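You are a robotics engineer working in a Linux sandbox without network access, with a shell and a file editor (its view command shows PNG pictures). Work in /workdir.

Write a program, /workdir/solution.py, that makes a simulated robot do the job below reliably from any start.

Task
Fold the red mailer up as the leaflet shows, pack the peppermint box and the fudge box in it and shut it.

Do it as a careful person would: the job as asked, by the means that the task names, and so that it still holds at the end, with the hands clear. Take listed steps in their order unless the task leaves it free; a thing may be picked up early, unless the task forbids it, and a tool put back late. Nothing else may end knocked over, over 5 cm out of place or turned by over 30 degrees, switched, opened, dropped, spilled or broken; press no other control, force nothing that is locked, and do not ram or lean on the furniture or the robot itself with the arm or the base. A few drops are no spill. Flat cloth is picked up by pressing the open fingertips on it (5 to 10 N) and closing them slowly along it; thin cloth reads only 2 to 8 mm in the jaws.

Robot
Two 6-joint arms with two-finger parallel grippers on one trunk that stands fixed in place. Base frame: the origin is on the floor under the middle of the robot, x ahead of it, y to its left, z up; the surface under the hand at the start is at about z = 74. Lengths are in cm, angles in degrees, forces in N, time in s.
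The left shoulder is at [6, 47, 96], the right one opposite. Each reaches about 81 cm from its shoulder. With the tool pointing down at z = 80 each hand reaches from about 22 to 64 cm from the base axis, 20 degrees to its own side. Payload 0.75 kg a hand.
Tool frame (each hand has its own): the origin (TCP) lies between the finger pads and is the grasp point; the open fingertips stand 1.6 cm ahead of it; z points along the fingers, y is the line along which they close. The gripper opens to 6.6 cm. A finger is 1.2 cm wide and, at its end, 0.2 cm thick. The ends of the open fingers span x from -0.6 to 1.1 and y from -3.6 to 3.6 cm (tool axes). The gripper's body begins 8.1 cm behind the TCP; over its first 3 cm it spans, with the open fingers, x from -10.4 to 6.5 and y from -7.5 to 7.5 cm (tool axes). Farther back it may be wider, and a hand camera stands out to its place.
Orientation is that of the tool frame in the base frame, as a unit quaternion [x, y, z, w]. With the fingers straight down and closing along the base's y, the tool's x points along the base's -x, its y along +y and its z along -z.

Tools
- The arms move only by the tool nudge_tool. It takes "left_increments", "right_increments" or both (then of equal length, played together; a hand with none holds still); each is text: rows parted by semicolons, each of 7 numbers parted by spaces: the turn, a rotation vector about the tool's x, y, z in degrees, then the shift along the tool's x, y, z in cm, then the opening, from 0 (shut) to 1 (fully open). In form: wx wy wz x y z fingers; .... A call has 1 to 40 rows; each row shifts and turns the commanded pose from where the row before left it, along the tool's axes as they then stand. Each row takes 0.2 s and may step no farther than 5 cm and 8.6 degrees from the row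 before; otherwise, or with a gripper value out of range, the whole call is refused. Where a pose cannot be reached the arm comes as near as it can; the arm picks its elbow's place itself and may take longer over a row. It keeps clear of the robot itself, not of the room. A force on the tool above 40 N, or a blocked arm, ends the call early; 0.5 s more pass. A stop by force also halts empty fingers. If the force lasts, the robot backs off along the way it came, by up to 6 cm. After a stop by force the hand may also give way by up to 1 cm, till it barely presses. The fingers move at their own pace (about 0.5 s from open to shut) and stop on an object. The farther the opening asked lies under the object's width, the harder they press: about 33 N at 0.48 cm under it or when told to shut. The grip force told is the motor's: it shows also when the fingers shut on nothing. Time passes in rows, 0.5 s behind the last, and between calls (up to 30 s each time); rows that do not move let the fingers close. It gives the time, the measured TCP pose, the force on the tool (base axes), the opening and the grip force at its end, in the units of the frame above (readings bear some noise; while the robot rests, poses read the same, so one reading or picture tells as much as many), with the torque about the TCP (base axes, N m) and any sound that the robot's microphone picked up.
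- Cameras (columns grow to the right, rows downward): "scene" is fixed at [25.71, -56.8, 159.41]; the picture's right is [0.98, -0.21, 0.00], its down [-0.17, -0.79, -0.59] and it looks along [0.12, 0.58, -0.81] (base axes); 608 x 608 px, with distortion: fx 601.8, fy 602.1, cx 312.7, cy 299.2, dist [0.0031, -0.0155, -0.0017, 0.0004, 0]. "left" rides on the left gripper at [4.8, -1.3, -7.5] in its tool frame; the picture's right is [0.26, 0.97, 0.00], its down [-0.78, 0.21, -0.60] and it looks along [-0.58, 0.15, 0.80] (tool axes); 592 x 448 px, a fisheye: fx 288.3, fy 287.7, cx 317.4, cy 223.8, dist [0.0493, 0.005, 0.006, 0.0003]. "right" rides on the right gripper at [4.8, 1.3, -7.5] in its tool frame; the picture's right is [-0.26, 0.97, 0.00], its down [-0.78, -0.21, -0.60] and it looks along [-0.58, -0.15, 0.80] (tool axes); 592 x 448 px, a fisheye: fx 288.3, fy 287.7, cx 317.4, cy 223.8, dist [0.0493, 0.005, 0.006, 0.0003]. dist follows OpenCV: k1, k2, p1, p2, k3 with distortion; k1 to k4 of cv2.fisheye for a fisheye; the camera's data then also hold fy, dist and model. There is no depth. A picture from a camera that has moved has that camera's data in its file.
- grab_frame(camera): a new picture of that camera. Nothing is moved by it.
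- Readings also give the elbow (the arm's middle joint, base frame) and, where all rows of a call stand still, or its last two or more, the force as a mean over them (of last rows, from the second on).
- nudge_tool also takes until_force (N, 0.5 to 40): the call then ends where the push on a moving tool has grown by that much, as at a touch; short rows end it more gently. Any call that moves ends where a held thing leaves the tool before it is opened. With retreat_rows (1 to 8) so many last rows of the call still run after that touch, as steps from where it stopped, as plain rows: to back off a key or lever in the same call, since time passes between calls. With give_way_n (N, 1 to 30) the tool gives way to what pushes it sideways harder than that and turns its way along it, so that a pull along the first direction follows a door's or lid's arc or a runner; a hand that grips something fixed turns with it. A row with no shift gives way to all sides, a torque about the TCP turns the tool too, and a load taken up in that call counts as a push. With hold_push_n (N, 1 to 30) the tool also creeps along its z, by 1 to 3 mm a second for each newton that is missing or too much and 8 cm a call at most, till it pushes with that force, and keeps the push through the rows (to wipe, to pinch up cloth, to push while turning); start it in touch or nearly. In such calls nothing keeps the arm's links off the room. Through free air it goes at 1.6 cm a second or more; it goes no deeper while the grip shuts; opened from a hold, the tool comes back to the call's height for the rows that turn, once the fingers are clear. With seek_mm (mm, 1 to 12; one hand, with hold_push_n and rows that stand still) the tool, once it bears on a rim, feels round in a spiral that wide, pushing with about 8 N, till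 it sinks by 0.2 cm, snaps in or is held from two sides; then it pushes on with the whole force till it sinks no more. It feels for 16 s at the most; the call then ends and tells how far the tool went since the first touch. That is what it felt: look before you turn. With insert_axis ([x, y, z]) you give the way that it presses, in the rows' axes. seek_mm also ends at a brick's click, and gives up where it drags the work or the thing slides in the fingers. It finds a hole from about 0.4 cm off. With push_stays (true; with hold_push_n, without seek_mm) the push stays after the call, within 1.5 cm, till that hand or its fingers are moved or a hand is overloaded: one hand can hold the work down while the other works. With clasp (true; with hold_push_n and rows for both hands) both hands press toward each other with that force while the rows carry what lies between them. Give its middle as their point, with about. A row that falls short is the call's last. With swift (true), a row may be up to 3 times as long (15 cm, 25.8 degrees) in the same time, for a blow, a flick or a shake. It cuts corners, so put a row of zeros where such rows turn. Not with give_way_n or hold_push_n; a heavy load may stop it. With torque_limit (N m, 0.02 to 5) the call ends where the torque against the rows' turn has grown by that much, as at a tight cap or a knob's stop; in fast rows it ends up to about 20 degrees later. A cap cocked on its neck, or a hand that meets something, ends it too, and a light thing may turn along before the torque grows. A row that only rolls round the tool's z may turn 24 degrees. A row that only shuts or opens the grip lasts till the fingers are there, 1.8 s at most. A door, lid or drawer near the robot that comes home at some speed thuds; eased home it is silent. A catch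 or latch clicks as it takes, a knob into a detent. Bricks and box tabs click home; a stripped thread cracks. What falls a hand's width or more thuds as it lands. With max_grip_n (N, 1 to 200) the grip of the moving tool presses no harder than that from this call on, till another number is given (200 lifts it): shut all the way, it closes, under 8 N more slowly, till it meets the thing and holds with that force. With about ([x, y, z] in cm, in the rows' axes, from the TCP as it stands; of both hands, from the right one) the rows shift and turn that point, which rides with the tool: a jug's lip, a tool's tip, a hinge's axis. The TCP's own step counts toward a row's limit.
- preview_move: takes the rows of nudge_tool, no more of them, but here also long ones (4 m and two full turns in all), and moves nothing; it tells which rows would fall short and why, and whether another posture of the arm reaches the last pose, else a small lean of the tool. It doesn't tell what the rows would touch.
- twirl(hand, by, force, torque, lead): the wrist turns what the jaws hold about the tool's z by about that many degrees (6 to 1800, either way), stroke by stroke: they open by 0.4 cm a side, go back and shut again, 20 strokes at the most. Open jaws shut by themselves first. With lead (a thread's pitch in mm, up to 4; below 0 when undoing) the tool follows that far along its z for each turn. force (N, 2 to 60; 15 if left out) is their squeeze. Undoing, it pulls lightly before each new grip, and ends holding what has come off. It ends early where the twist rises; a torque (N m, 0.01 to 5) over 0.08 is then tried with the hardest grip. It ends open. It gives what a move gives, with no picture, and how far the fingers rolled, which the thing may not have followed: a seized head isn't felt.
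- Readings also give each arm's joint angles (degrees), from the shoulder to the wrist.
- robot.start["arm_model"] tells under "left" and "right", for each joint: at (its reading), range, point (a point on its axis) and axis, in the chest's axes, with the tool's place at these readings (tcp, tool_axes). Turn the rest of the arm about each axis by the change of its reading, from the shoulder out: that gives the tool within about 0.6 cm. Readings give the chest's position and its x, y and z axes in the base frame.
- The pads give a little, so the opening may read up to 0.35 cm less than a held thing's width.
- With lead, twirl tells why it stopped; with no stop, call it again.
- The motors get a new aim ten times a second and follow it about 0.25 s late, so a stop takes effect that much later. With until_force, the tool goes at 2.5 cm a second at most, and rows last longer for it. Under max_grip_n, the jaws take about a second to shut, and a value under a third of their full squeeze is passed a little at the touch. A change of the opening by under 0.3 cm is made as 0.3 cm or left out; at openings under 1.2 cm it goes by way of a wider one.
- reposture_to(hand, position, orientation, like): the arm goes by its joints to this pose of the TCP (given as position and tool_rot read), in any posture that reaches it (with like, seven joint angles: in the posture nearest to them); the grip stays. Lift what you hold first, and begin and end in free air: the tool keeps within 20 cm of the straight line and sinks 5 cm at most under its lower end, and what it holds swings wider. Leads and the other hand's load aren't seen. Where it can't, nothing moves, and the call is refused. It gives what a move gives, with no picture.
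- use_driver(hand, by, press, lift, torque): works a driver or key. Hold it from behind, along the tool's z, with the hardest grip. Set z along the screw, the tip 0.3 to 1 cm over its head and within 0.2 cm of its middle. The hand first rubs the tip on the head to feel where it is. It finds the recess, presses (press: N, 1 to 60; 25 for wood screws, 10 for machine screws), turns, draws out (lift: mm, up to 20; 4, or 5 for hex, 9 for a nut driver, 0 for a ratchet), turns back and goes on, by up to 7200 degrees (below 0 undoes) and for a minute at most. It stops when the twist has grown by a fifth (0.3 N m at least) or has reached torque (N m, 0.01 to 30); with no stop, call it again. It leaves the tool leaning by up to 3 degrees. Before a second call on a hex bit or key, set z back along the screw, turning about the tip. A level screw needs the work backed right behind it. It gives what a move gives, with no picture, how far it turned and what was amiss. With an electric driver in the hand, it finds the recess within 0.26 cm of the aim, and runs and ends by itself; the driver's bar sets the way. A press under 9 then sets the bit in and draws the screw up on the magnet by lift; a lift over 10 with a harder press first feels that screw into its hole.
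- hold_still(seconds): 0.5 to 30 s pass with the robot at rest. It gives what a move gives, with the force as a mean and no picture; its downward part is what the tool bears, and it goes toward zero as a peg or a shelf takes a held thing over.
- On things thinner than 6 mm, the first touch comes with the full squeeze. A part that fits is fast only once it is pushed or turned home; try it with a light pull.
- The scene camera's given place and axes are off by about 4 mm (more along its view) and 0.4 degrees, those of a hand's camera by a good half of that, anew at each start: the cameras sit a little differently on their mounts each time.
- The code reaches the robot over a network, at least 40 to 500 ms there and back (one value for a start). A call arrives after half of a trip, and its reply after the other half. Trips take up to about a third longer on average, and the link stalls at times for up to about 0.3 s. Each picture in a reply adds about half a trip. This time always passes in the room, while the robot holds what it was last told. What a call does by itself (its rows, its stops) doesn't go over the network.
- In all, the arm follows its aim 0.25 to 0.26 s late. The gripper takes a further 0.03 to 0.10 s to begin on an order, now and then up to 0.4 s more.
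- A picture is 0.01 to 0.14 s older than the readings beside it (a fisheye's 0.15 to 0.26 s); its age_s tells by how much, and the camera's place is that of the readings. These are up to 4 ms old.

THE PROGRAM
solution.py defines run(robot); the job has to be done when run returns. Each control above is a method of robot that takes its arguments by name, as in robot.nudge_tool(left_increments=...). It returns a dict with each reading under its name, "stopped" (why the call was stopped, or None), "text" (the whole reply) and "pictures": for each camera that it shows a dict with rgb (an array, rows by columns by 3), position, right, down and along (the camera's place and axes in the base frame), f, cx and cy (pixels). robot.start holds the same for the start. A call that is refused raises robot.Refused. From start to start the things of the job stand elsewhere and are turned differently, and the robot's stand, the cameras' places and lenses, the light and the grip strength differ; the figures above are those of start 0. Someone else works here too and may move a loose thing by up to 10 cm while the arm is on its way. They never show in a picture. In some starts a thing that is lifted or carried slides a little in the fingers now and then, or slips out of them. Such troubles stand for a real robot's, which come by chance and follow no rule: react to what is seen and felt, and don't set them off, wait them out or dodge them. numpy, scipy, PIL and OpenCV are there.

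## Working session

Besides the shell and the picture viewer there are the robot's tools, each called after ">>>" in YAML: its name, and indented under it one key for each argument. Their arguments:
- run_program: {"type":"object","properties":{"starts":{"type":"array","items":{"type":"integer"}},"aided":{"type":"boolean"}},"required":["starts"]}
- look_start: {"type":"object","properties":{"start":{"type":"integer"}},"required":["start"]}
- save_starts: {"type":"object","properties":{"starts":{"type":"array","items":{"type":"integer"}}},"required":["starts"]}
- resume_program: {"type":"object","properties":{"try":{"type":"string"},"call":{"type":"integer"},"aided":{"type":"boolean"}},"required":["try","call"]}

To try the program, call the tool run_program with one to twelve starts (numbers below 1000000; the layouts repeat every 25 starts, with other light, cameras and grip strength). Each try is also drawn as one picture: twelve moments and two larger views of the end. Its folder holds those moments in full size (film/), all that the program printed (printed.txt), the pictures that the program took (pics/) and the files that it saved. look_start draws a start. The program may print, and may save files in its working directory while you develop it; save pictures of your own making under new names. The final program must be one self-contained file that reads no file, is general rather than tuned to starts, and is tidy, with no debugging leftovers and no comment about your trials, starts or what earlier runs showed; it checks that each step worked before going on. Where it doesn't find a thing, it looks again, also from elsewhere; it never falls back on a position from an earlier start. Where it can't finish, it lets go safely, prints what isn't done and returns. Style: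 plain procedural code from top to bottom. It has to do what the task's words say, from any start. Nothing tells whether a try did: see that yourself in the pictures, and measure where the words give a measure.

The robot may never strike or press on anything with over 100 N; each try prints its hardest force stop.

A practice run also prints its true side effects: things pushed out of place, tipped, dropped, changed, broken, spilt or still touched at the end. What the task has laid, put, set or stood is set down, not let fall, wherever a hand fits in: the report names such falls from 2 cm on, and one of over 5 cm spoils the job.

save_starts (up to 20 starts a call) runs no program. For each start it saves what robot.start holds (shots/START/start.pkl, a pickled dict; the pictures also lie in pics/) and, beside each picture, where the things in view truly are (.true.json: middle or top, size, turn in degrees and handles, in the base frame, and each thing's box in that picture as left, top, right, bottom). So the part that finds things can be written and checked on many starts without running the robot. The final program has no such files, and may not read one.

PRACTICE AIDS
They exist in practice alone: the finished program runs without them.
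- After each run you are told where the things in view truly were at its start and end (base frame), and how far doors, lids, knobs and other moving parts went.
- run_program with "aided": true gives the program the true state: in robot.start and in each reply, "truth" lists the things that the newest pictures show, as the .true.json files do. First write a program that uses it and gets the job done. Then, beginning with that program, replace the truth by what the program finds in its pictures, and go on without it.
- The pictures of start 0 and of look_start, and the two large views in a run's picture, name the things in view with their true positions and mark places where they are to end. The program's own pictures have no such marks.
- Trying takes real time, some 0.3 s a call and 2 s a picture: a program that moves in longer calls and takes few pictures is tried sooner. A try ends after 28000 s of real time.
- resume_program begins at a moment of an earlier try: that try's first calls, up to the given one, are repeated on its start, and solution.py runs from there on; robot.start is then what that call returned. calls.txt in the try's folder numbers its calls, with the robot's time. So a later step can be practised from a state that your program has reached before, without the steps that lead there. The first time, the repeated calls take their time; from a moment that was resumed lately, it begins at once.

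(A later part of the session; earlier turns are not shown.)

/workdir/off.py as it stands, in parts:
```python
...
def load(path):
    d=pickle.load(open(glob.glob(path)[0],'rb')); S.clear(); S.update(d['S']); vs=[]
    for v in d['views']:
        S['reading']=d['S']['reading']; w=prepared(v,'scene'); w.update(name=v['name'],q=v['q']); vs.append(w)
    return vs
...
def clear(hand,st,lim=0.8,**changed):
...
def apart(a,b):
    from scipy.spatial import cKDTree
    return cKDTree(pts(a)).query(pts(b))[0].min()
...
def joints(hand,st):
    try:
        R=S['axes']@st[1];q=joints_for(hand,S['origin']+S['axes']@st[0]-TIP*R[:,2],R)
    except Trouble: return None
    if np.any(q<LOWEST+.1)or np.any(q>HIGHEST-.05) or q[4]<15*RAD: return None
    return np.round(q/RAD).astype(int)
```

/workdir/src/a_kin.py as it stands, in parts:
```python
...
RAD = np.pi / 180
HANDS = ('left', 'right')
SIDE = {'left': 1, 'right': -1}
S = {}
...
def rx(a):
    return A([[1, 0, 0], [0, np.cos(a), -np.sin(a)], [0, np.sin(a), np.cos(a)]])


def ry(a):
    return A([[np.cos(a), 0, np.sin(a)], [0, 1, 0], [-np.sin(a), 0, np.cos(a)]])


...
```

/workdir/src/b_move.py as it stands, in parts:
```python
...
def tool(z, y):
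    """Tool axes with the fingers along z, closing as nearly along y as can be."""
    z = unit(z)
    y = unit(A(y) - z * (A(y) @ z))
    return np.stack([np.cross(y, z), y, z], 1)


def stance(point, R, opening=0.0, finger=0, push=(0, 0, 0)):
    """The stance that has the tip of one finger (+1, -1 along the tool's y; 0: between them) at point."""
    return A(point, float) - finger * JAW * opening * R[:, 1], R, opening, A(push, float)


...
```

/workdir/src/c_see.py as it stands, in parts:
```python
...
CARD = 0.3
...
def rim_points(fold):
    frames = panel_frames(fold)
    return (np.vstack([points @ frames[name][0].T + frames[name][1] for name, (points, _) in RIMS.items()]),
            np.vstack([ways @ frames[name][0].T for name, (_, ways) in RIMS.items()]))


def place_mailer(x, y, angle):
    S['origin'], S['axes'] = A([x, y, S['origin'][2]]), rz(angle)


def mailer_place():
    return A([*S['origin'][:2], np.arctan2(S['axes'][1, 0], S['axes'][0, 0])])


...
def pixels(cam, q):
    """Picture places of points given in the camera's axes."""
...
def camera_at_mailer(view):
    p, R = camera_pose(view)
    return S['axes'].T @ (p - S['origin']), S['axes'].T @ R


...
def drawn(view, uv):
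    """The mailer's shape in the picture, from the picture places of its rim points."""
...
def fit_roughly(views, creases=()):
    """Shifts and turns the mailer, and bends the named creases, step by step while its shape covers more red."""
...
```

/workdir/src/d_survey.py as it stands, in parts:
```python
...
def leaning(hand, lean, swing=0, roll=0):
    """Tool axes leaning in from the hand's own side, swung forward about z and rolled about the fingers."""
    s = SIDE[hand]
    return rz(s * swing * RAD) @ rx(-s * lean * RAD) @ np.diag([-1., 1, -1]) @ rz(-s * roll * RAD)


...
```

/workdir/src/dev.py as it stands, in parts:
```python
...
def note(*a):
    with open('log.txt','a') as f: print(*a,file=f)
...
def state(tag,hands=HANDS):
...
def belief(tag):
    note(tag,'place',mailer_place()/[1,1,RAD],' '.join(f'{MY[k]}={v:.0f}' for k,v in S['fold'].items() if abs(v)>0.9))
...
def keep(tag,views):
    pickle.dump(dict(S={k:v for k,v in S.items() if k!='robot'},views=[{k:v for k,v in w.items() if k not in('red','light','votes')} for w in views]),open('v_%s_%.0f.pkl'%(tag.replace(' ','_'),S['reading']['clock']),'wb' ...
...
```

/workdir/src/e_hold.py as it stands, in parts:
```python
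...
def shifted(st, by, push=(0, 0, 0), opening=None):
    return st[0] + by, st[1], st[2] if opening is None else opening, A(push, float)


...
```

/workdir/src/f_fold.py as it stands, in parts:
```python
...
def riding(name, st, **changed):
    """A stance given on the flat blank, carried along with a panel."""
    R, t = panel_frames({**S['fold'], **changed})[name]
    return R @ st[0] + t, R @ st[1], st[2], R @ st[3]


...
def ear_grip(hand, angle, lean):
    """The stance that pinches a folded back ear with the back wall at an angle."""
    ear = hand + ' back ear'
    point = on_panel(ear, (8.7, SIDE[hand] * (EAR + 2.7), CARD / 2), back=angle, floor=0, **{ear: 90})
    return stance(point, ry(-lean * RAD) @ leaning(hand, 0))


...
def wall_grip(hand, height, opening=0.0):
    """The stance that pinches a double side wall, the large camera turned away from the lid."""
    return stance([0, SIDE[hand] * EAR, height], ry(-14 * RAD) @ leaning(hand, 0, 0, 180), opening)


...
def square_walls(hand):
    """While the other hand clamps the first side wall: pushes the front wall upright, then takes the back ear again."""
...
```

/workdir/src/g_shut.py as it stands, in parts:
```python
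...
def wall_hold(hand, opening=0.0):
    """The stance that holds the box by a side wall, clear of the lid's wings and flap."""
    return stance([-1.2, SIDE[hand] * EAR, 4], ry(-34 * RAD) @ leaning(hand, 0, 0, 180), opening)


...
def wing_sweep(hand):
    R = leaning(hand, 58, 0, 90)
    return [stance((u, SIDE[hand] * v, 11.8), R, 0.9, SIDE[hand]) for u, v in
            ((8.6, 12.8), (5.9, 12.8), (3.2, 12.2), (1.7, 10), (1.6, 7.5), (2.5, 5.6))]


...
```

```bash
cd /workdir; tail -9 runs/060_start7/log.txt | cut -c1-170; grep -h HEARD runs/062_start{3,11,22}/log.txt | tr '\n' ';'; echo; for n in 11 22; do tail -5 runs/062_start$n/log.txt | sed -E 's/ [pf]\([^)]*\)//g' | cut -c1-130; done; grep -h '== back2\|== side1' runs/061_*/log.txt | cut -c1-120; cat t_fit.py; cat runs/062_start3/printed.txt | tail -20 | cut -c1-400
```

```text
pressed M(0.5,0.2,0.1,y2,t0) B=91 F=90 L=87 T=93 lw=101 rw=101 |l -5.0,1.8,6.9 e-0.0,0.1,-0.2 f8 |r 7.3,-17.6,16.5 e-0.1,-0.1,0.7 f3 
pressed M(0.5,0.1,0.1,y2,t0) B=91 F=89 L=92 T=88 lw=101 rw=101 |l -4.9,1.7,6.2 e0.0,0.0,-0.0 f10 |r 7.4,-17.6,16.6 e-0.1,-0.1,0.8 f3 
pressed M(0.6,0.1,0.1,y2,t0) B=91 F=89 L=92 T=88 lw=101 rw=101 |l -5.0,1.7,6.2 e0.0,0.0,0.1 f16 |r 7.4,-17.6,16.6 e-0.1,-0.1,0.8 f3 
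off M(0.6,0.1,0.1,y1,t0) B=91 F=89 L=90 T=89 lw=101 rw=101 |l -5.0,1.7,9.1 e-0.0,0.0,-0.0 f8 |r 7.4,-17.6,16.6 e-0.1,-0.1,0.8 f2 
later M(0.6,0.1,0.1,y1,t0) B=91 F=89 L=90 T=89 lw=101 rw=101 |l -4.8,1.5,9.9 e0.2,-0.2,0.7 f7 |r 7.4,-17.7,16.7 e-0.1,-0.1,0.9 f1 
pressed M(0.6,0.1,0.1,y1,t0) B=91 F=89 L=91 T=88 lw=101 rw=101 |l -4.9,1.8,6.2 e0.0,0.1,0.1 f20 |r 7.4,-17.7,16.7 e-0.1,-0.1,0.9 f1 
off M(0.7,-0.0,0.1,y1,t0) B=91 F=89 L=91 T=89 lw=101 rw=101 |l -4.9,1.9,14.2 e0.0,0.1,0.1 f9 |r 7.4,-17.6,16.7 e-0.1,-0.1,0.9 f0 
later M(0.7,-0.0,0.1,y1,t0) B=91 F=89 L=91 T=89 lw=101 rw=101 |l -4.8,1.6,15.1 e0.1,-0.1,1.0 f5 |r 7.4,-17.6,16.8 e-0.1,-0.1,1.0 f1 
== tuck done, call 550, t=1108 M(0.7,-0.0,0.1,y1,t0) B=91 F=89 L=91 T=89 lw=101 rw=101 |l -4.8,1.6,15.2 e0.1,-0.1,1.0 f5 |r 7.4,-17.6,16.8 e-0.1,-0.1,1.0 f1 
HEARD 355 click, click;HEARD 468 click, click;HEARD 336 click, click;HEARD 457 click, click;HEARD 352 click, click;HEARD 460 click, click;
pressed M(0.3,0.1,0.1,y-1,t0) B=91 F=89 L=89 T=90 lw=101 |l -5.5,1.4,6.7 e-0.0,-0.1,0.4 f16 |r 7.0,-17.6,16.7 e-0.0,-0.1,0.9 f2 
pressed M(0.3,0.1,0.1,y-1,t0) B=91 F=89 L=89 T=90 lw=101 |l -5.5,1.4,6.6 e-0.0,-0.2,0.6 f18 |r 7.0,-17.6,16.8 e-0.0,-0.1,1.0 f2 
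off M(0.3,0.1,0.1,y-1,t0) B=91 F=89 L=78 T=99 lw=101 rw=-18 |l -5.7,1.4,14.7 e-0.2,-0.0,0.1 f7 |r 7.0,-17.6,16.8 e-0.0,-0.1,1.0 f1
== tuck done, call 682, t=1207 M(0.3,0.1,0.1,y-1,t0) B=91 F=89 L=78 T=99 lw=101 rw=-18 |l -5.7,1.3,14.9 e-0.2,-0.1,0.2 f6 |r 7.0,-
BAD tuck L=78 T=99 
pressed M(-0.1,-0.3,0.1,y-0,t0) B=91 F=89 L=89 T=90 lw=101 rw=-30 |l -5.7,1.3,6.6 e0.3,-0.0,0.4 f15 |r 6.9,-17.4,16.7 e0.1,-0.1,0.
pressed M(-0.1,-0.3,0.1,y-0,t0) B=91 F=89 L=89 T=90 lw=101 rw=-32 |l -5.6,1.3,6.6 e0.3,-0.0,0.6 f19 |r 6.9,-17.4,16.7 e0.1,-0.2,0.
off M(0.0,-0.3,0.1,y-0,t0) B=91 F=89 L=82 T=97 lw=101 rw=-26 |l -5.5,1.4,14.4 e0.2,0.2,-0.1 f8 |r 6.9,-17.4,16.8 e0.1,-0.2,1.0 f1 
== tuck done, call 685, t=1381 M(0.0,-0.3,0.1,y-0,t0) B=91 F=89 L=82 T=97 lw=101 rw=-26 |l -5.4,1.4,14.6 e0.2,0.1,0.1 f8 |r 6.9,-1
BAD tuck L=82 T=97 
== back2 done, call 245, t=472 M(-0.7,-0.4,0.9,y0,t3) B=92 F=88 lbe=89 lfe=-1 lo=2 rbe=91 rfe=172 |l 2.9,9.7,3.4 e-0.0,0
== side1 done, call 278, t=520 M(-0.8,-0.4,0.1,y-1,t0) B=90 F=84 lbe=89 lfe=-1 lt=1 ri=1 rt=6 |l 3.2,9.4,3.3 e0.2,-0.0,0
== back2 done, call 270, t=496 M(-0.0,0.6,0.9,y2,t2) B=92 F=88 lbe=90 lfe=-3 rbe=90 rfe=172 |l 3.2,9.6,3.1 e0.3,0.1,-0.0
== side1 done, call 303, t=544 M(0.2,0.3,0.5,y1,t3) B=87 F=85 lbe=89 lfe=-3 ri=1 rt=8 |l 3.6,9.2,3.3 e0.2,-0.3,0.2 f5 w0
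from off import *
import time,sys
rng=np.random.default_rng(0)
def err():
    t=[t for t in S['reading']['truth'] if t['name']=='red mailer']
    if not t: return A([9,9,9.])
    t=t[0]; return A([*(S['axes'].T@(A(t['centre'])-S['origin']))[:2],t['yaw']+90-mailer_place()[2]/RAD])
for f in sorted(glob.glob(sys.argv[1]),key=lambda f:(f.split('/')[1],float(f.split('_')[-1][:-4]))):
    vs=load(f); p0=mailer_place(); f0=dict(S['fold']); tf=true_fold(); e0=err()
    cre=[k for k in ('front','back','lid') if f0[k]>10 ]
    out=[]
    for i in range(3):
        place_mailer(*(p0+rng.uniform(-1,1,3)*[3,3,10*RAD]*(i>0))); S['fold'].update(f0)
        t=time.time(); fit_roughly(vs,cre); e1=err(); a=fit_mailer(vs,cre,(10,6,4,3)); out.append('%.1f,%.1f,%.0f (%.2f)'%(*err(),a))
    print(f[5:].replace('_start',':'),'%.1f,%.1f,%.0f |'%tuple(e0),' '.join(out),'%.1fs'%(time.time()-t),' '.join('%s %.0f/%.0f'%(MY[k],S['fold'][k],tf.get(k,-99)) for k in cre))
```

```bash
cd /workdir; for n in 0 3 7 8 11 13 16 22; do echo -n "$n: "; sed -n '/== back1/,/== side1/p' runs/062_start$n/log.txt | grep -E '^(pinched|front up|pressed|upright|let go)' | head -7 | sed -E 's/^([a-z ]*) M\(([^)]*)\).* F=([0-9]+).*\|l ([^|]*)\|.*/\3/; s/^pinched.*//' | tr '\n' ' '; echo; done; sed -n '/== back1/,/== front1/p' runs/062_start13/log.txt | cut -c1-170;  sed -n '/== back1/,/== front1/p' runs/062_start11/log.txt | cut -c1-170
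```

```text
0: 14 124 142 144 88 85 84 
3: 14 123 141 144 88 85 83 
7: 12 122 141 143 88 84 84 
8: 13 121 140 142 88 84 83 
11: 15 121 140 142 87 84 84 
13: 20 123 141 144 88 85 81 
16: 11 121 140 142 87 84 84 
22: 15 121 140 142 88 84 83 
== back1 done, call 177, t=344 M(1.4,-0.4,4.2,y-2,t43) B=41 F=1 L=2 lbe=100 rbe=91 |l -10.9,1.5,14.3 e-0.2,0.1,-0.6 f6 |r 9.0,-9.4,2.8 e0.2,0.1,0.1 f19 w0.18 
pinched M(1.0,-0.4,3.8,y-2,t37) B=35 F=20 L=2 rbe=91 |l -4.9,1.8,10.2 e0.3,0.4,-0.4 f8 w0.25 |r 9.1,-9.4,2.8 e0.3,0.1,0.0 f17 w0.18 
desync right [-0.01 -2.4   1.65 -0.6  -0.88  0.26]
front up M(0.0,-0.4,0.4,y0,t2) B=39 F=123 lbe=100 rbe=91 |l -3.3,1.5,3.4 e0.1,0.1,-0.1 f13 w0.20 |r 4.6,-35.9,11.5 e0.1,-0.1,-0.2 f12 
pressed M(0.2,-0.7,0.4,y1,t3) B=16 F=141 lbe=100 lfe=-9 rbe=91 rfe=-9 |l -2.4,1.3,2.8 e0.1,-0.1,0.4 f18 w0.23 |r 4.6,-35.9,11.6 e0.1,-0.1,-0.2 f11 
pressed M(0.2,-0.7,0.3,y1,t2) B=10 F=144 lbe=100 lfe=-15 rbe=91 rfe=-15 |l -2.3,1.3,2.5 e0.2,-0.1,0.2 f8 w0.20 |r 4.6,-35.9,11.9 e0.1,-0.2,0.2 f5 
upright M(-0.6,-0.4,0.2,y-1,t0) B=21 F=88 lbe=100 lfe=-2 rbe=91 rfe=-2 |l -5.8,1.5,3.7 e0.0,0.1,-0.2 f15 w0.18 |r -1.5,-32.2,12.0 e0.2,-0.2,0.3 f4 
aside M(-0.6,-0.5,0.2,y0,t0) B=22 F=87 lbe=100 lfe=-2 rbe=91 rfe=-2 |l -5.8,1.2,3.8 e-0.0,0.1,-0.2 f7 w0.18 |r -1.5,-32.2,12.0 e0.2,-0.2,0.3 f4 
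== front1 done, call 203, t=415 M(-0.5,-0.5,0.2,y0,t1) B=22 F=87 lbe=100 lfe=-2 rbe=91 rfe=-2 |l -5.8,1.2,3.9 e-0.0,0.1,-0.1 f6 w0.18 |r -1.5,-32.2,12.1 e0.2,-0.2,0.3 f4 
== back1 done, call 177, t=356 M(2.1,-0.3,4.4,y-1,t44) B=42 F=1 L=3 lbe=100 rbe=90 |l -10.6,1.4,14.7 e0.1,0.0,-0.2 f5 w6.38 |r 8.9,-9.4,2.7 e0.1,0.1,-0.0 f18 w0.18 
pinched M(1.9,-0.3,4.2,y-1,t42) B=39 F=15 L=3 rbe=90 |l -4.5,1.5,10.7 e0.5,0.1,-0.1 f12 w0.26 |r 8.9,-9.4,2.7 e0.1,0.1,-0.0 f9 w0.18 
front up M(1.0,-0.5,0.6,y-1,t5) B=41 F=121 lbe=100 rbe=90 |l -3.2,1.4,3.6 e0.2,0.0,0.1 f14 w0.19 |r 4.8,-35.8,11.2 e-0.1,-0.1,-0.6 f13 
pressed M(1.3,-0.9,0.6,y0,t4) B=23 F=140 lbe=100 lfe=-8 rbe=90 rfe=-8 |l -2.3,1.1,2.8 e0.2,-0.3,0.5 f20 w0.21 |r 4.8,-35.8,11.2 e-0.1,-0.1,-0.5 f11 
pressed M(1.3,-0.9,0.5,y0,t4) B=18 F=142 lbe=100 lfe=-12 rbe=90 rfe=-12 |l -2.2,1.1,2.6 e0.3,-0.3,0.3 f8 w0.20 |r 4.9,-35.9,11.6 e0.0,-0.2,-0.2 f4 
upright M(0.5,-0.3,0.3,y0,t1) B=28 F=87 lbe=100 lfe=-1 rbe=90 rfe=-1 |l -5.7,1.6,3.6 e0.1,0.2,-0.2 f16 w0.18 |r -1.2,-32.1,11.6 e0.0,-0.1,-0.1 f3 
aside M(0.3,-0.5,0.3,y0,t1) B=29 F=87 lbe=100 lfe=-1 rbe=90 rfe=-1 |l -5.7,1.3,3.9 e0.1,0.2,-0.1 f8 w0.18 |r -1.2,-32.1,11.7 e0.0,-0.1,-0.1 f3 
== front1 done, call 203, t=431 M(0.4,-0.6,0.4,y0,t2) B=29 F=86 lbe=100 lfe=-1 rbe=90 rfe=-1 |l -5.6,1.2,4.0 e0.1,0.1,0.0 f7 w0.18 |r -1.2,-32.1,11.7 e0.1,-0.2,-0.1 f3 
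```

```bash
cd /workdir
grep -h calibrated runs/062_*/log.txt | sed -E 's/\[array.*//' | cut -c1-140; cat > t.py <<'E'
from off import *
def covered(views):
    pts=rim_points(S['fold'])[0]; red=other=0
    for view in views:
        p,R=camera_at_mailer(view); v=drawn(view,pixels(view,(pts-p)@R))*view['votes']
        red+=(v>0).sum(); other+=(v<0).sum()
    return red/(red+other+500)
for n in (0,3,7,22):
  out=[]
  for f in sorted(glob.glob(f'runs/062_start{n}/v_check*.pkl'),key=lambda f:float(f.split('_')[-1][:-4])):
    vs=load(f); p0=mailer_place(); c0=covered(vs); r=[]
    for d in ((7,7,.2),(-7,7,-.2),(7,-7,0),(-7,-7,.3)):
        place_mailer(*(p0+d)); c1=covered(vs); fit_roughly(vs); e=np.linalg.norm((mailer_place()-p0)[:2]); r.append('%.0f/%.2f'%(e,covered(vs)) if e>1.5 else 'ok')
    out.append('%s %s %.2f %s'%(f.split('_')[-1][:-4],vs[0]['name'][0],c0,' '.join(r)))
  print(n,' | '.join(out))
E
python3 t.py
```

```text
calibrated [261, 298, 139, 127, 110, 73, 189, 200, 168, 179, 101, 122, 171, 201, 338] 0.3088861845865173 [32.08 -3.   -8.03] 
calibrated [271, 265, 139, 151, 96, 117, 214, 168, 187, 166, 128, 123, 154, 179, 402] 0.353773939511949 [36.25 -2.72  6.44] 
calibrated [250, 230, 163, 139, 99, 86, 174, 147, 165, 174, 146, 141, 181, 120, 364] 0.3320589310541471 [30.68  7.89 39.6 ] 
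calibrated [245, 269, 148, 125, 111, 178, 186, 172, 139, 151, 125, 183, 187, 292] 0.3628739501908043 [ 33.23  -5.82 -28.81] 
calibrated [232, 264, 154, 187, 81, 96, 196, 183, 175, 166, 140, 144, 178, 215, 229] 0.2719179136529952 [ 37.47   2.14 -33.75] 
calibrated [264, 254, 143, 132, 72, 89, 179, 187, 166, 173, 105, 158, 224, 140, 220] 0.31048128493038685 [34.14  0.72 23.87] 
calibrated [283, 255, 128, 148, 99, 98, 205, 195, 167, 155, 121, 134, 196, 188, 253] 0.3276042431961849 [35.22 -4.09  9.43] 
calibrated [271, 261, 115, 146, 81, 97, 177, 189, 181, 185, 106, 92, 164, 150, 230] 0.3509203291061876 [33.95 -6.4  -2.74] 
0 428 r 0.97 11/0.80 ok ok ok | 456 l 0.97 ok ok ok 9/0.90 | 486 r 0.93 15/0.88 ok ok ok | 603 l 0.86 ok ok 2/0.90 2/0.89 | 617 l 0.98 ok ok 2/0.98 ok
3 435 r 0.98 ok ok ok ok | 459 l 0.98 ok ok ok 8/0.90 | 485 r 0.98 12/0.91 ok ok ok | 575 l 0.82 ok ok 2/0.84 ok | 587 l 0.96 ok 3/0.92 3/0.96 9/0.76 | 653 l 0.95 ok 3/0.87 2/0.92 ok | 679 l 0.95 3/0.94 2/0.90 3/0.94 ok | 816 r 0.83 ok ok ok ok | 863 l 0.93 ok ok ok ok | 906 r 0.77 11/0.86 ok 14/0.90 9/0.75 | 932 l 0.62 ok 3/0.51 ok ok | 1069 r 0.91 ok ok ok ok
7 479 r 0.97 ok ok ok 2/0.94 | 507 l 0.98 ok ok ok 8/0.90 | 535 r 0.98 12/0.91 ok 2/0.96 ok | 639 l 0.82 ok ok 2/0.84 ok | 653 l 0.97 ok ok 2/0.98 11/0.91
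22 515 r 0.97 ok ok ok ok | 546 l 0.98 ok ok ok 8/0.90 | 576 r 0.98 13/0.91 ok ok ok | 693 l 0.98 ok 5/0.93 ok ok | 708 l 0.96 3/0.97 2/0.94 3/0.97 8/0.87 | 786 l 0.97 ok 3/0.90 2/0.95 ok | 818 l 0.98 3/0.95 ok 3/0.95 ok | 996 r 0.98 ok ok ok ok | 1049 l 0.94 ok ok ok ok | 1102 r 0.90 11/0.93 ok ok ok | 1132 l 0.62 ok 4/0.51 ok ok | 1298 r 0.91 ok ok ok ok
```

```bash
cd /workdir; for d in runs/062_* ; do n=${d##*start}; python3 - $d $n <<'E'
import sys,json,re
d,n=sys.argv[1:]
T={t['name']:t for t in json.load(open(f'shots/{n}/pics/000_scene.true.json'))['things']}
s=' '.join('%s(%s,%s)'%(k[0],*t['centre'][:2]) for k,t in T.items() if k.endswith(' box'))
L=open(d+'/log.txt').read().split('== sweets')[0].split('\n')
print(n,s,'|',' ; '.join(l.split()[0]+' '+' '.join(x for x in re.findall(r'[pf]\([-0-9.]+,[-0-9.]+,[-0-9.]+',l))+' '+' '.join(re.findall(r'w[0-9.]+',l)) for l in L if l.startswith(('gripped','parked','== survey'))))
E
done; grep -h '^down M\|^packed' runs/062_start{11,22}/log.txt | grep -v lbe | grep 'p(\|packed' | cut -c1-170 | tail -8
```

```text
0 p(57.1,24.1) f(39.4,-33.9) | == p(57.1,24.1,0.8 f(39.4,-33.9,0.9  ; gripped p(57.1,24.1,0.8 f(39.4,-33.8,0.9 w5.14 ; parked p(57.1,24.1,0.8 f(48.5,-42.0,0.9 
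11 p(37.0,24.2) f(53.1,-33.5) | == p(37.0,24.2,0.8 f(53.1,-33.5,0.9  ; gripped p(37.0,24.0,0.9 f(53.1,-33.5,0.9 w4.72 ; parked p(49.7,40.7,0.8 f(53.1,-33.5,0.9 
13 p(34.8,46.8) f(29.4,-29.9) | == p(34.8,46.8,0.8 f(29.4,-29.9,0.9  ; gripped p(34.8,46.8,0.8 f(29.4,-29.7,0.9 w5.13 ; parked p(34.8,46.8,0.8 f(47.0,-42.0,0.9 
16 p(49.8,25.4) f(46.8,-32.9) | == p(49.8,25.4,0.8 f(46.8,-32.9,0.9  ; gripped p(49.6,25.3,0.9 f(46.8,-32.9,0.9 w4.72 ; parked p(47.3,43.0,0.8 f(46.8,-32.9,0.9  ; gripped p(47.3,43.0,0.8 f(46.9,-32.9,0.9 w5.14 ; parked p(47.3,43.0,0.8 f(48.9,-41.0,0.9 
22 p(44.7,35.5) f(35.9,-36.9) | == p(44.7,35.5,0.8 f(35.9,-36.9,0.9  ; gripped p(44.7,35.6,0.9 f(35.9,-36.9,0.9 w4.72 ; parked p(48.5,41.7,0.8 f(35.9,-36.9,0.9  ; gripped p(48.5,41.7,0.8 f(35.9,-36.8,0.9 w5.13 ; parked p(48.5,41.7,0.8 f(48.3,-41.7,0.9 
3 p(46.4,27.3) f(35.1,-32.0) | == p(46.4,27.3,0.8 f(35.1,-32.0,0.9  ; gripped p(46.4,27.2,0.9 f(35.1,-32.0,0.9 w4.71 ; parked p(48.4,42.4,0.8 f(35.1,-32.0,0.9  ; gripped p(48.4,42.4,0.8 f(35.3,-32.1,0.9 w5.13 ; parked p(48.4,42.4,0.8 f(49.4,-41.3,0.9 
7 p(45.3,26.8) f(53.4,-30.3) | == p(45.3,26.8,0.8 f(53.4,-30.3,0.9  ; gripped p(45.2,26.7,0.8 f(53.4,-30.3,0.9 w4.73 ; parked p(49.1,41.5,0.8 f(53.4,-30.3,0.9  ; gripped p(49.1,41.5,0.8 f(53.4,-30.4,0.9 w5.12 ; parked p(49.1,41.5,0.8 f(48.9,-42.1,0.9 
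8 p(28.7,28.8) f(24.2,-44.9) | == p(28.7,28.8,0.8 f(24.2,-44.9,0.9  ; gripped p(28.6,28.8,0.8 f(24.2,-44.9,0.9 w4.71 ; parked p(48.6,41.1,0.8 f(24.2,-44.9,0.9  ; gripped p(48.6,41.1,0.8 f(24.2,-44.9,0.9 w5.12 ; parked p(48.6,41.1,0.8 f(48.0,-42.4,0.9 
down M(0.3,-0.4,0.1,y-0,t0) p(2.7,-0.6,2.2,y-90,t25) f(14.3,-33.3,0.9,y154,t0) B=90 F=90 |l 2.3,0.3,2.1 e0.1,0.3,-0.1 f7 w4.72 
packed 0.12 [  2.74  -0.06 -74.  ]
down M(0.2,-0.4,0.1,y-1,t0) p(3.0,-0.5,1.1,y-91,t0) f(1.8,-0.4,3.7,y88,t22) B=90 F=90 L=-2 |r 1.5,-0.0,4.1 e0.1,-0.0,0.2 f8 w5.13 
packed 0.20 [  1.74  -0.13 -74.  ]
down M(-0.5,-0.3,0.1,y-0,t0) p(1.9,-0.8,3.1,y90,t24) f(9.0,-42.0,0.9,y-124,t0) B=89 F=90 |l 2.6,-0.3,2.7 e0.4,-0.3,0.4 f5 w4.72 
packed 0.09 [  2.64  -0.5  -74.  ]
down M(-0.6,-0.2,0.1,y-0,t0) p(2.1,-0.9,1.1,y91,t0) f(1.2,-0.6,4.5,y-90,t22) B=89 F=90 |r 1.7,-0.2,4.2 e0.3,-0.2,0.3 f4 w5.13 
packed 0.11 [  1.82  -0.47 -74.  ]
```

```bash
cd /workdir; cat > t.py <<'E'
from off import *
ims=[]
for f in sorted(glob.glob('runs/062_start3/v_held*.pkl'))+sorted(glob.glob('runs/062_start11/v_held*.pkl')):
    vs=load(f); ims.append(cv2.resize(vs[0]['rgb'][...,::-1],(444,336)))
cv2.imwrite('t.png',np.vstack([np.hstack(ims[:2]),np.hstack(ims[2:])]))
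E
python3 t.py
```

```text
(no output)
```

View /workdir/t.png

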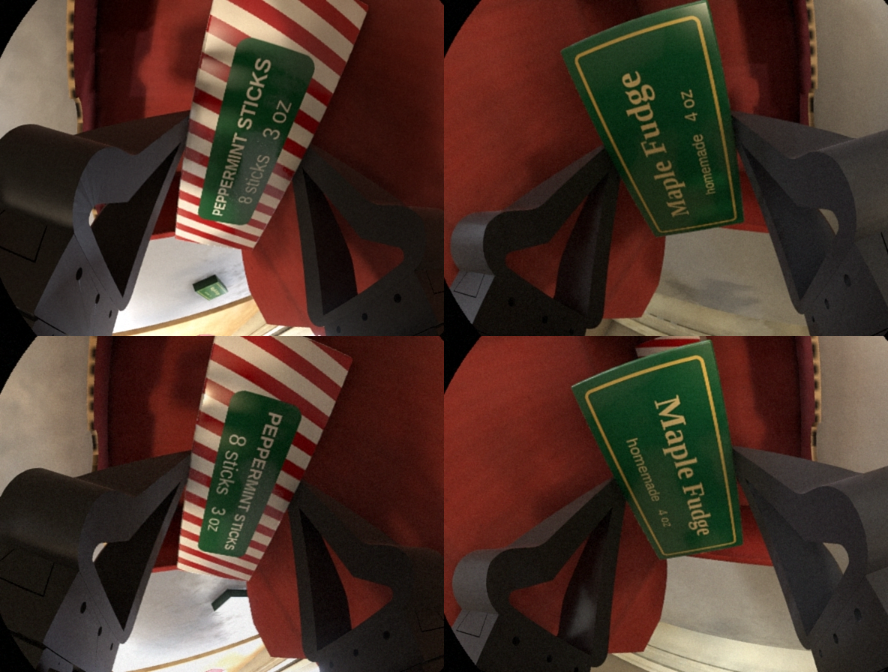

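```bash
cd /workdir; cat > t.py <<'E'
from off import *
load(sorted(glob.glob('runs/062_start3/v_check_10*.pkl'))[0]); 
for h in HANDS: S['arm'][h]['offset']=np.zeros(6)
place_mailer(39.5,0,0); S['fold'].update({'lid':0,'flap':78,'left wing':0,'right wing':0,'front':88})
def wing_grip(hand,angle,down,u=18.3,v=11.9):
    s=SIDE[hand]
    R=tool((-np.sin(down*RAD),-s*np.cos(down*RAD),0),(0,0,s))
    return riding(hand+' wing',stance((u,s*v,CARD/2),R),**{hand+' wing':angle})
for down in (32,45):
  for a in (0,30,60,90):
    st=wing_grip('left',a,down); so=shifted(st,0,opening=.6)
    print(down,a,clear('left',so,lim=1.5,**{'left wing':a}),'apart %.1f'%apart(so,wall_hold('right')))
print('right',joints('right',wing_grip('right',0,40)),joints('right',wing_grip('right',90,40)),joints('left',wing_sweep('left')[0]))
# top press
for place,hand in (((35,2,11*RAD),'right'),((33.5,2,11*RAD),'right'),((38,-2,-9*RAD),'left')):
    place_mailer(*place); S['fold'].update({'flap':0,'back':89})
    for lean in (15,22):
        st=stance((-1,SIDE[hand]*9.25,6.7),ry(-lean*RAD)@leaning(hand,0,0,90),0)
        hold=ear_grip('left',88,36) if hand=='right' else wall_grip('right',3)
        print(hand,lean,clear(hand,st,lim=2.5),'apart %.1f'%apart(st,hold))
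    R=rx(-SIDE[hand]*30*RAD)@wall_grip(hand,0)[1]
    for v in (18,10.4):
        st=stance((0,SIDE[hand]*v,4.5),R,1,-SIDE[hand]); print(' reroll',v,st[0],clear(hand,st,lim=1,**{hand+' outer':52 if v>12 else 90,hand+' top':36,hand+' inner':75}))
place_mailer(39.5,0,0);S['fold'].update({'flap':78,'left wing':97,'right wing':97,'front':86})
for lean,v in ((25,3.5),(35,2.5)):
    st=stance((-5.9,v,4.5),leaning('left',lean,0,90),.75,-1); print('push',clear('left',st,lim=1),apart(st,wall_hold('right')))
    st=stance((-8,v,4.5),leaning('left',lean,0,90),.75,-1); print('push',clear('left',st,lim=1),apart(st,wall_hold('right')))
for x in (37,39.5):
  place_mailer(x,0,0)
  for st in (stance((-6,15,15),leaning('left',45,35),1),stance((-1,17,9),leaning('left',55,0),1),stance((-7,13,16),leaning('left',20,0),1)): print('view',clear('left',st,lim=3))
E
python3 t.py
```

```text
32 0 q[23, 31, 102, 78, 53, 58] apart 16.2
32 30 q[35, 21, 122, 128, 27, 34] apart 14.1
32 60 q[53, 20, 122, -131, 27, -32] apart 10.3
32 90 T 1.4(f+1 d5.8); q[65, 30, 103, -80, 52, -57] apart 3.3
45 0 q[27, 28, 98, 59, 48, 78] apart 16.0
45 30 q[37, 19, 114, 75, 17, 88] apart 13.9
45 60 q[52, 19, 115, -76, 16, -89] apart 10.4
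45 90 T 0.0(f+1 d5.8); q[62, 28, 98, -59, 47, -78] apart 4.3
right [25 29 99 67 49 70] [ 63  29 100 -68  48 -70] [19 40 87 72 57 64]
right 15 L 2.1(rail d9.7); T 2.1(rail d9.7); rfe 1.2(f-1 d0.0); rbe 2.3(f+1 d0.0); rw 2.3(rail d9.7); ro 0.2(f-1 d0.0); rt 0.0(f-1 d0.0); ri 0.2(f-1 d0.0); q[58, 32, 93, -15, 46, 146] apart 4.8
right 22 rfe 1.2(f-1 d0.0); rbe 2.3(f+1 d0.0); ro 0.2(f-1 d0.0); rt -0.0(f-1 d0.0); ri 0.1(f-1 d0.0); q[60, 30, 97, -26, 41, 157] apart 4.9
 reroll 18 [ -0.   -15.14   6.15] q[38, 23, 116, 57, 22, 161]
 reroll 10.4 [-0.   -7.54  6.15] rfe 0.7(f+1 d0.0); rbe 0.8(f+1 d0.0); ro 0.4(f+1 d0.0); q[48, 29, 106, 44, 20, -178] BAD
right 15 L 2.1(rail d9.7); T 2.1(rail d9.7); rfe 1.2(f-1 d0.0); rbe 2.3(f+1 d0.0); rw 2.3(rail d9.7); ro 0.2(f-1 d0.0); rt 0.0(f-1 d0.0); ri 0.2(f-1 d0.0); q[59, 30, 95, -16, 46, 149] apart 4.8
right 22 rfe 1.2(f-1 d0.0); rbe 2.3(f+1 d0.0); ro 0.2(f-1 d0.0); rt -0.0(f-1 d0.0); ri 0.1(f-1 d0.0); q[62, 29, 99, -27, 40, 160] apart 4.9
 reroll 18 [ -0.   -15.14   6.15] q[40, 22, 119, 60, 21, 159]
 reroll 10.4 [-0.   -7.54  6.15] rfe 0.7(f+1 d0.0); rbe 0.8(f+1 d0.0); ro 0.4(f+1 d0.0); q[50, 27, 109, 45, 19, -178] BAD
left 15 L 2.1(rail d9.7); T 2.1(rail d9.7); lfe 1.2(f+1 d0.0); lbe 2.3(f-1 d0.0); lw 2.3(rail d9.7); lo 0.2(f+1 d0.0); lt 0.0(f+1 d0.0); li 0.2(f+1 d0.0); q[55, 34, 88, -14, 48, 145] apart 4.8
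left 22 lfe 1.2(f+1 d0.0); lbe 2.3(f-1 d0.0); lo 0.2(f+1 d0.0); lt -0.0(f+1 d0.0); li 0.1(f+1 d0.0); q[58, 32, 93, -25, 42, 155] apart 4.7
 reroll 18 [-0.   15.14  6.15] q[37, 25, 112, 53, 23, 165]
 reroll 10.4 [-0.    7.54  6.15] lfe 0.7(f-1 d0.0); lbe 0.8(f-1 d0.0); lo 0.4(f-1 d0.0); q[46, 31, 102, 41, 22, -174] BAD
push F -0.1(f-1 d2.5); q[54, 31, 102, 30, 30, 120] 3.466414246921188
push F 0.4(f-1 d3.0); q[56, 30, 105, 31, 28, 121] 3.482051321323336
push F -0.1(f-1 d3.2); q[52, 31, 107, 59, 24, 91] 4.407806174691785
push F 0.2(f-1 d3.8); q[54, 30, 110, 62, 22, 89] 4.409000926571713
view q[50, -2, 139, 120, 4, -33] BAD
view q[22, 23, 127, 88, 49, -52]
view q[48, 7, 112, 18, 47, 37]
view q[46, 1, 136, 99, 6, -15] BAD
view q[21, 26, 121, 85, 50, -48]
view q[45, 10, 108, 19, 49, 34]
```

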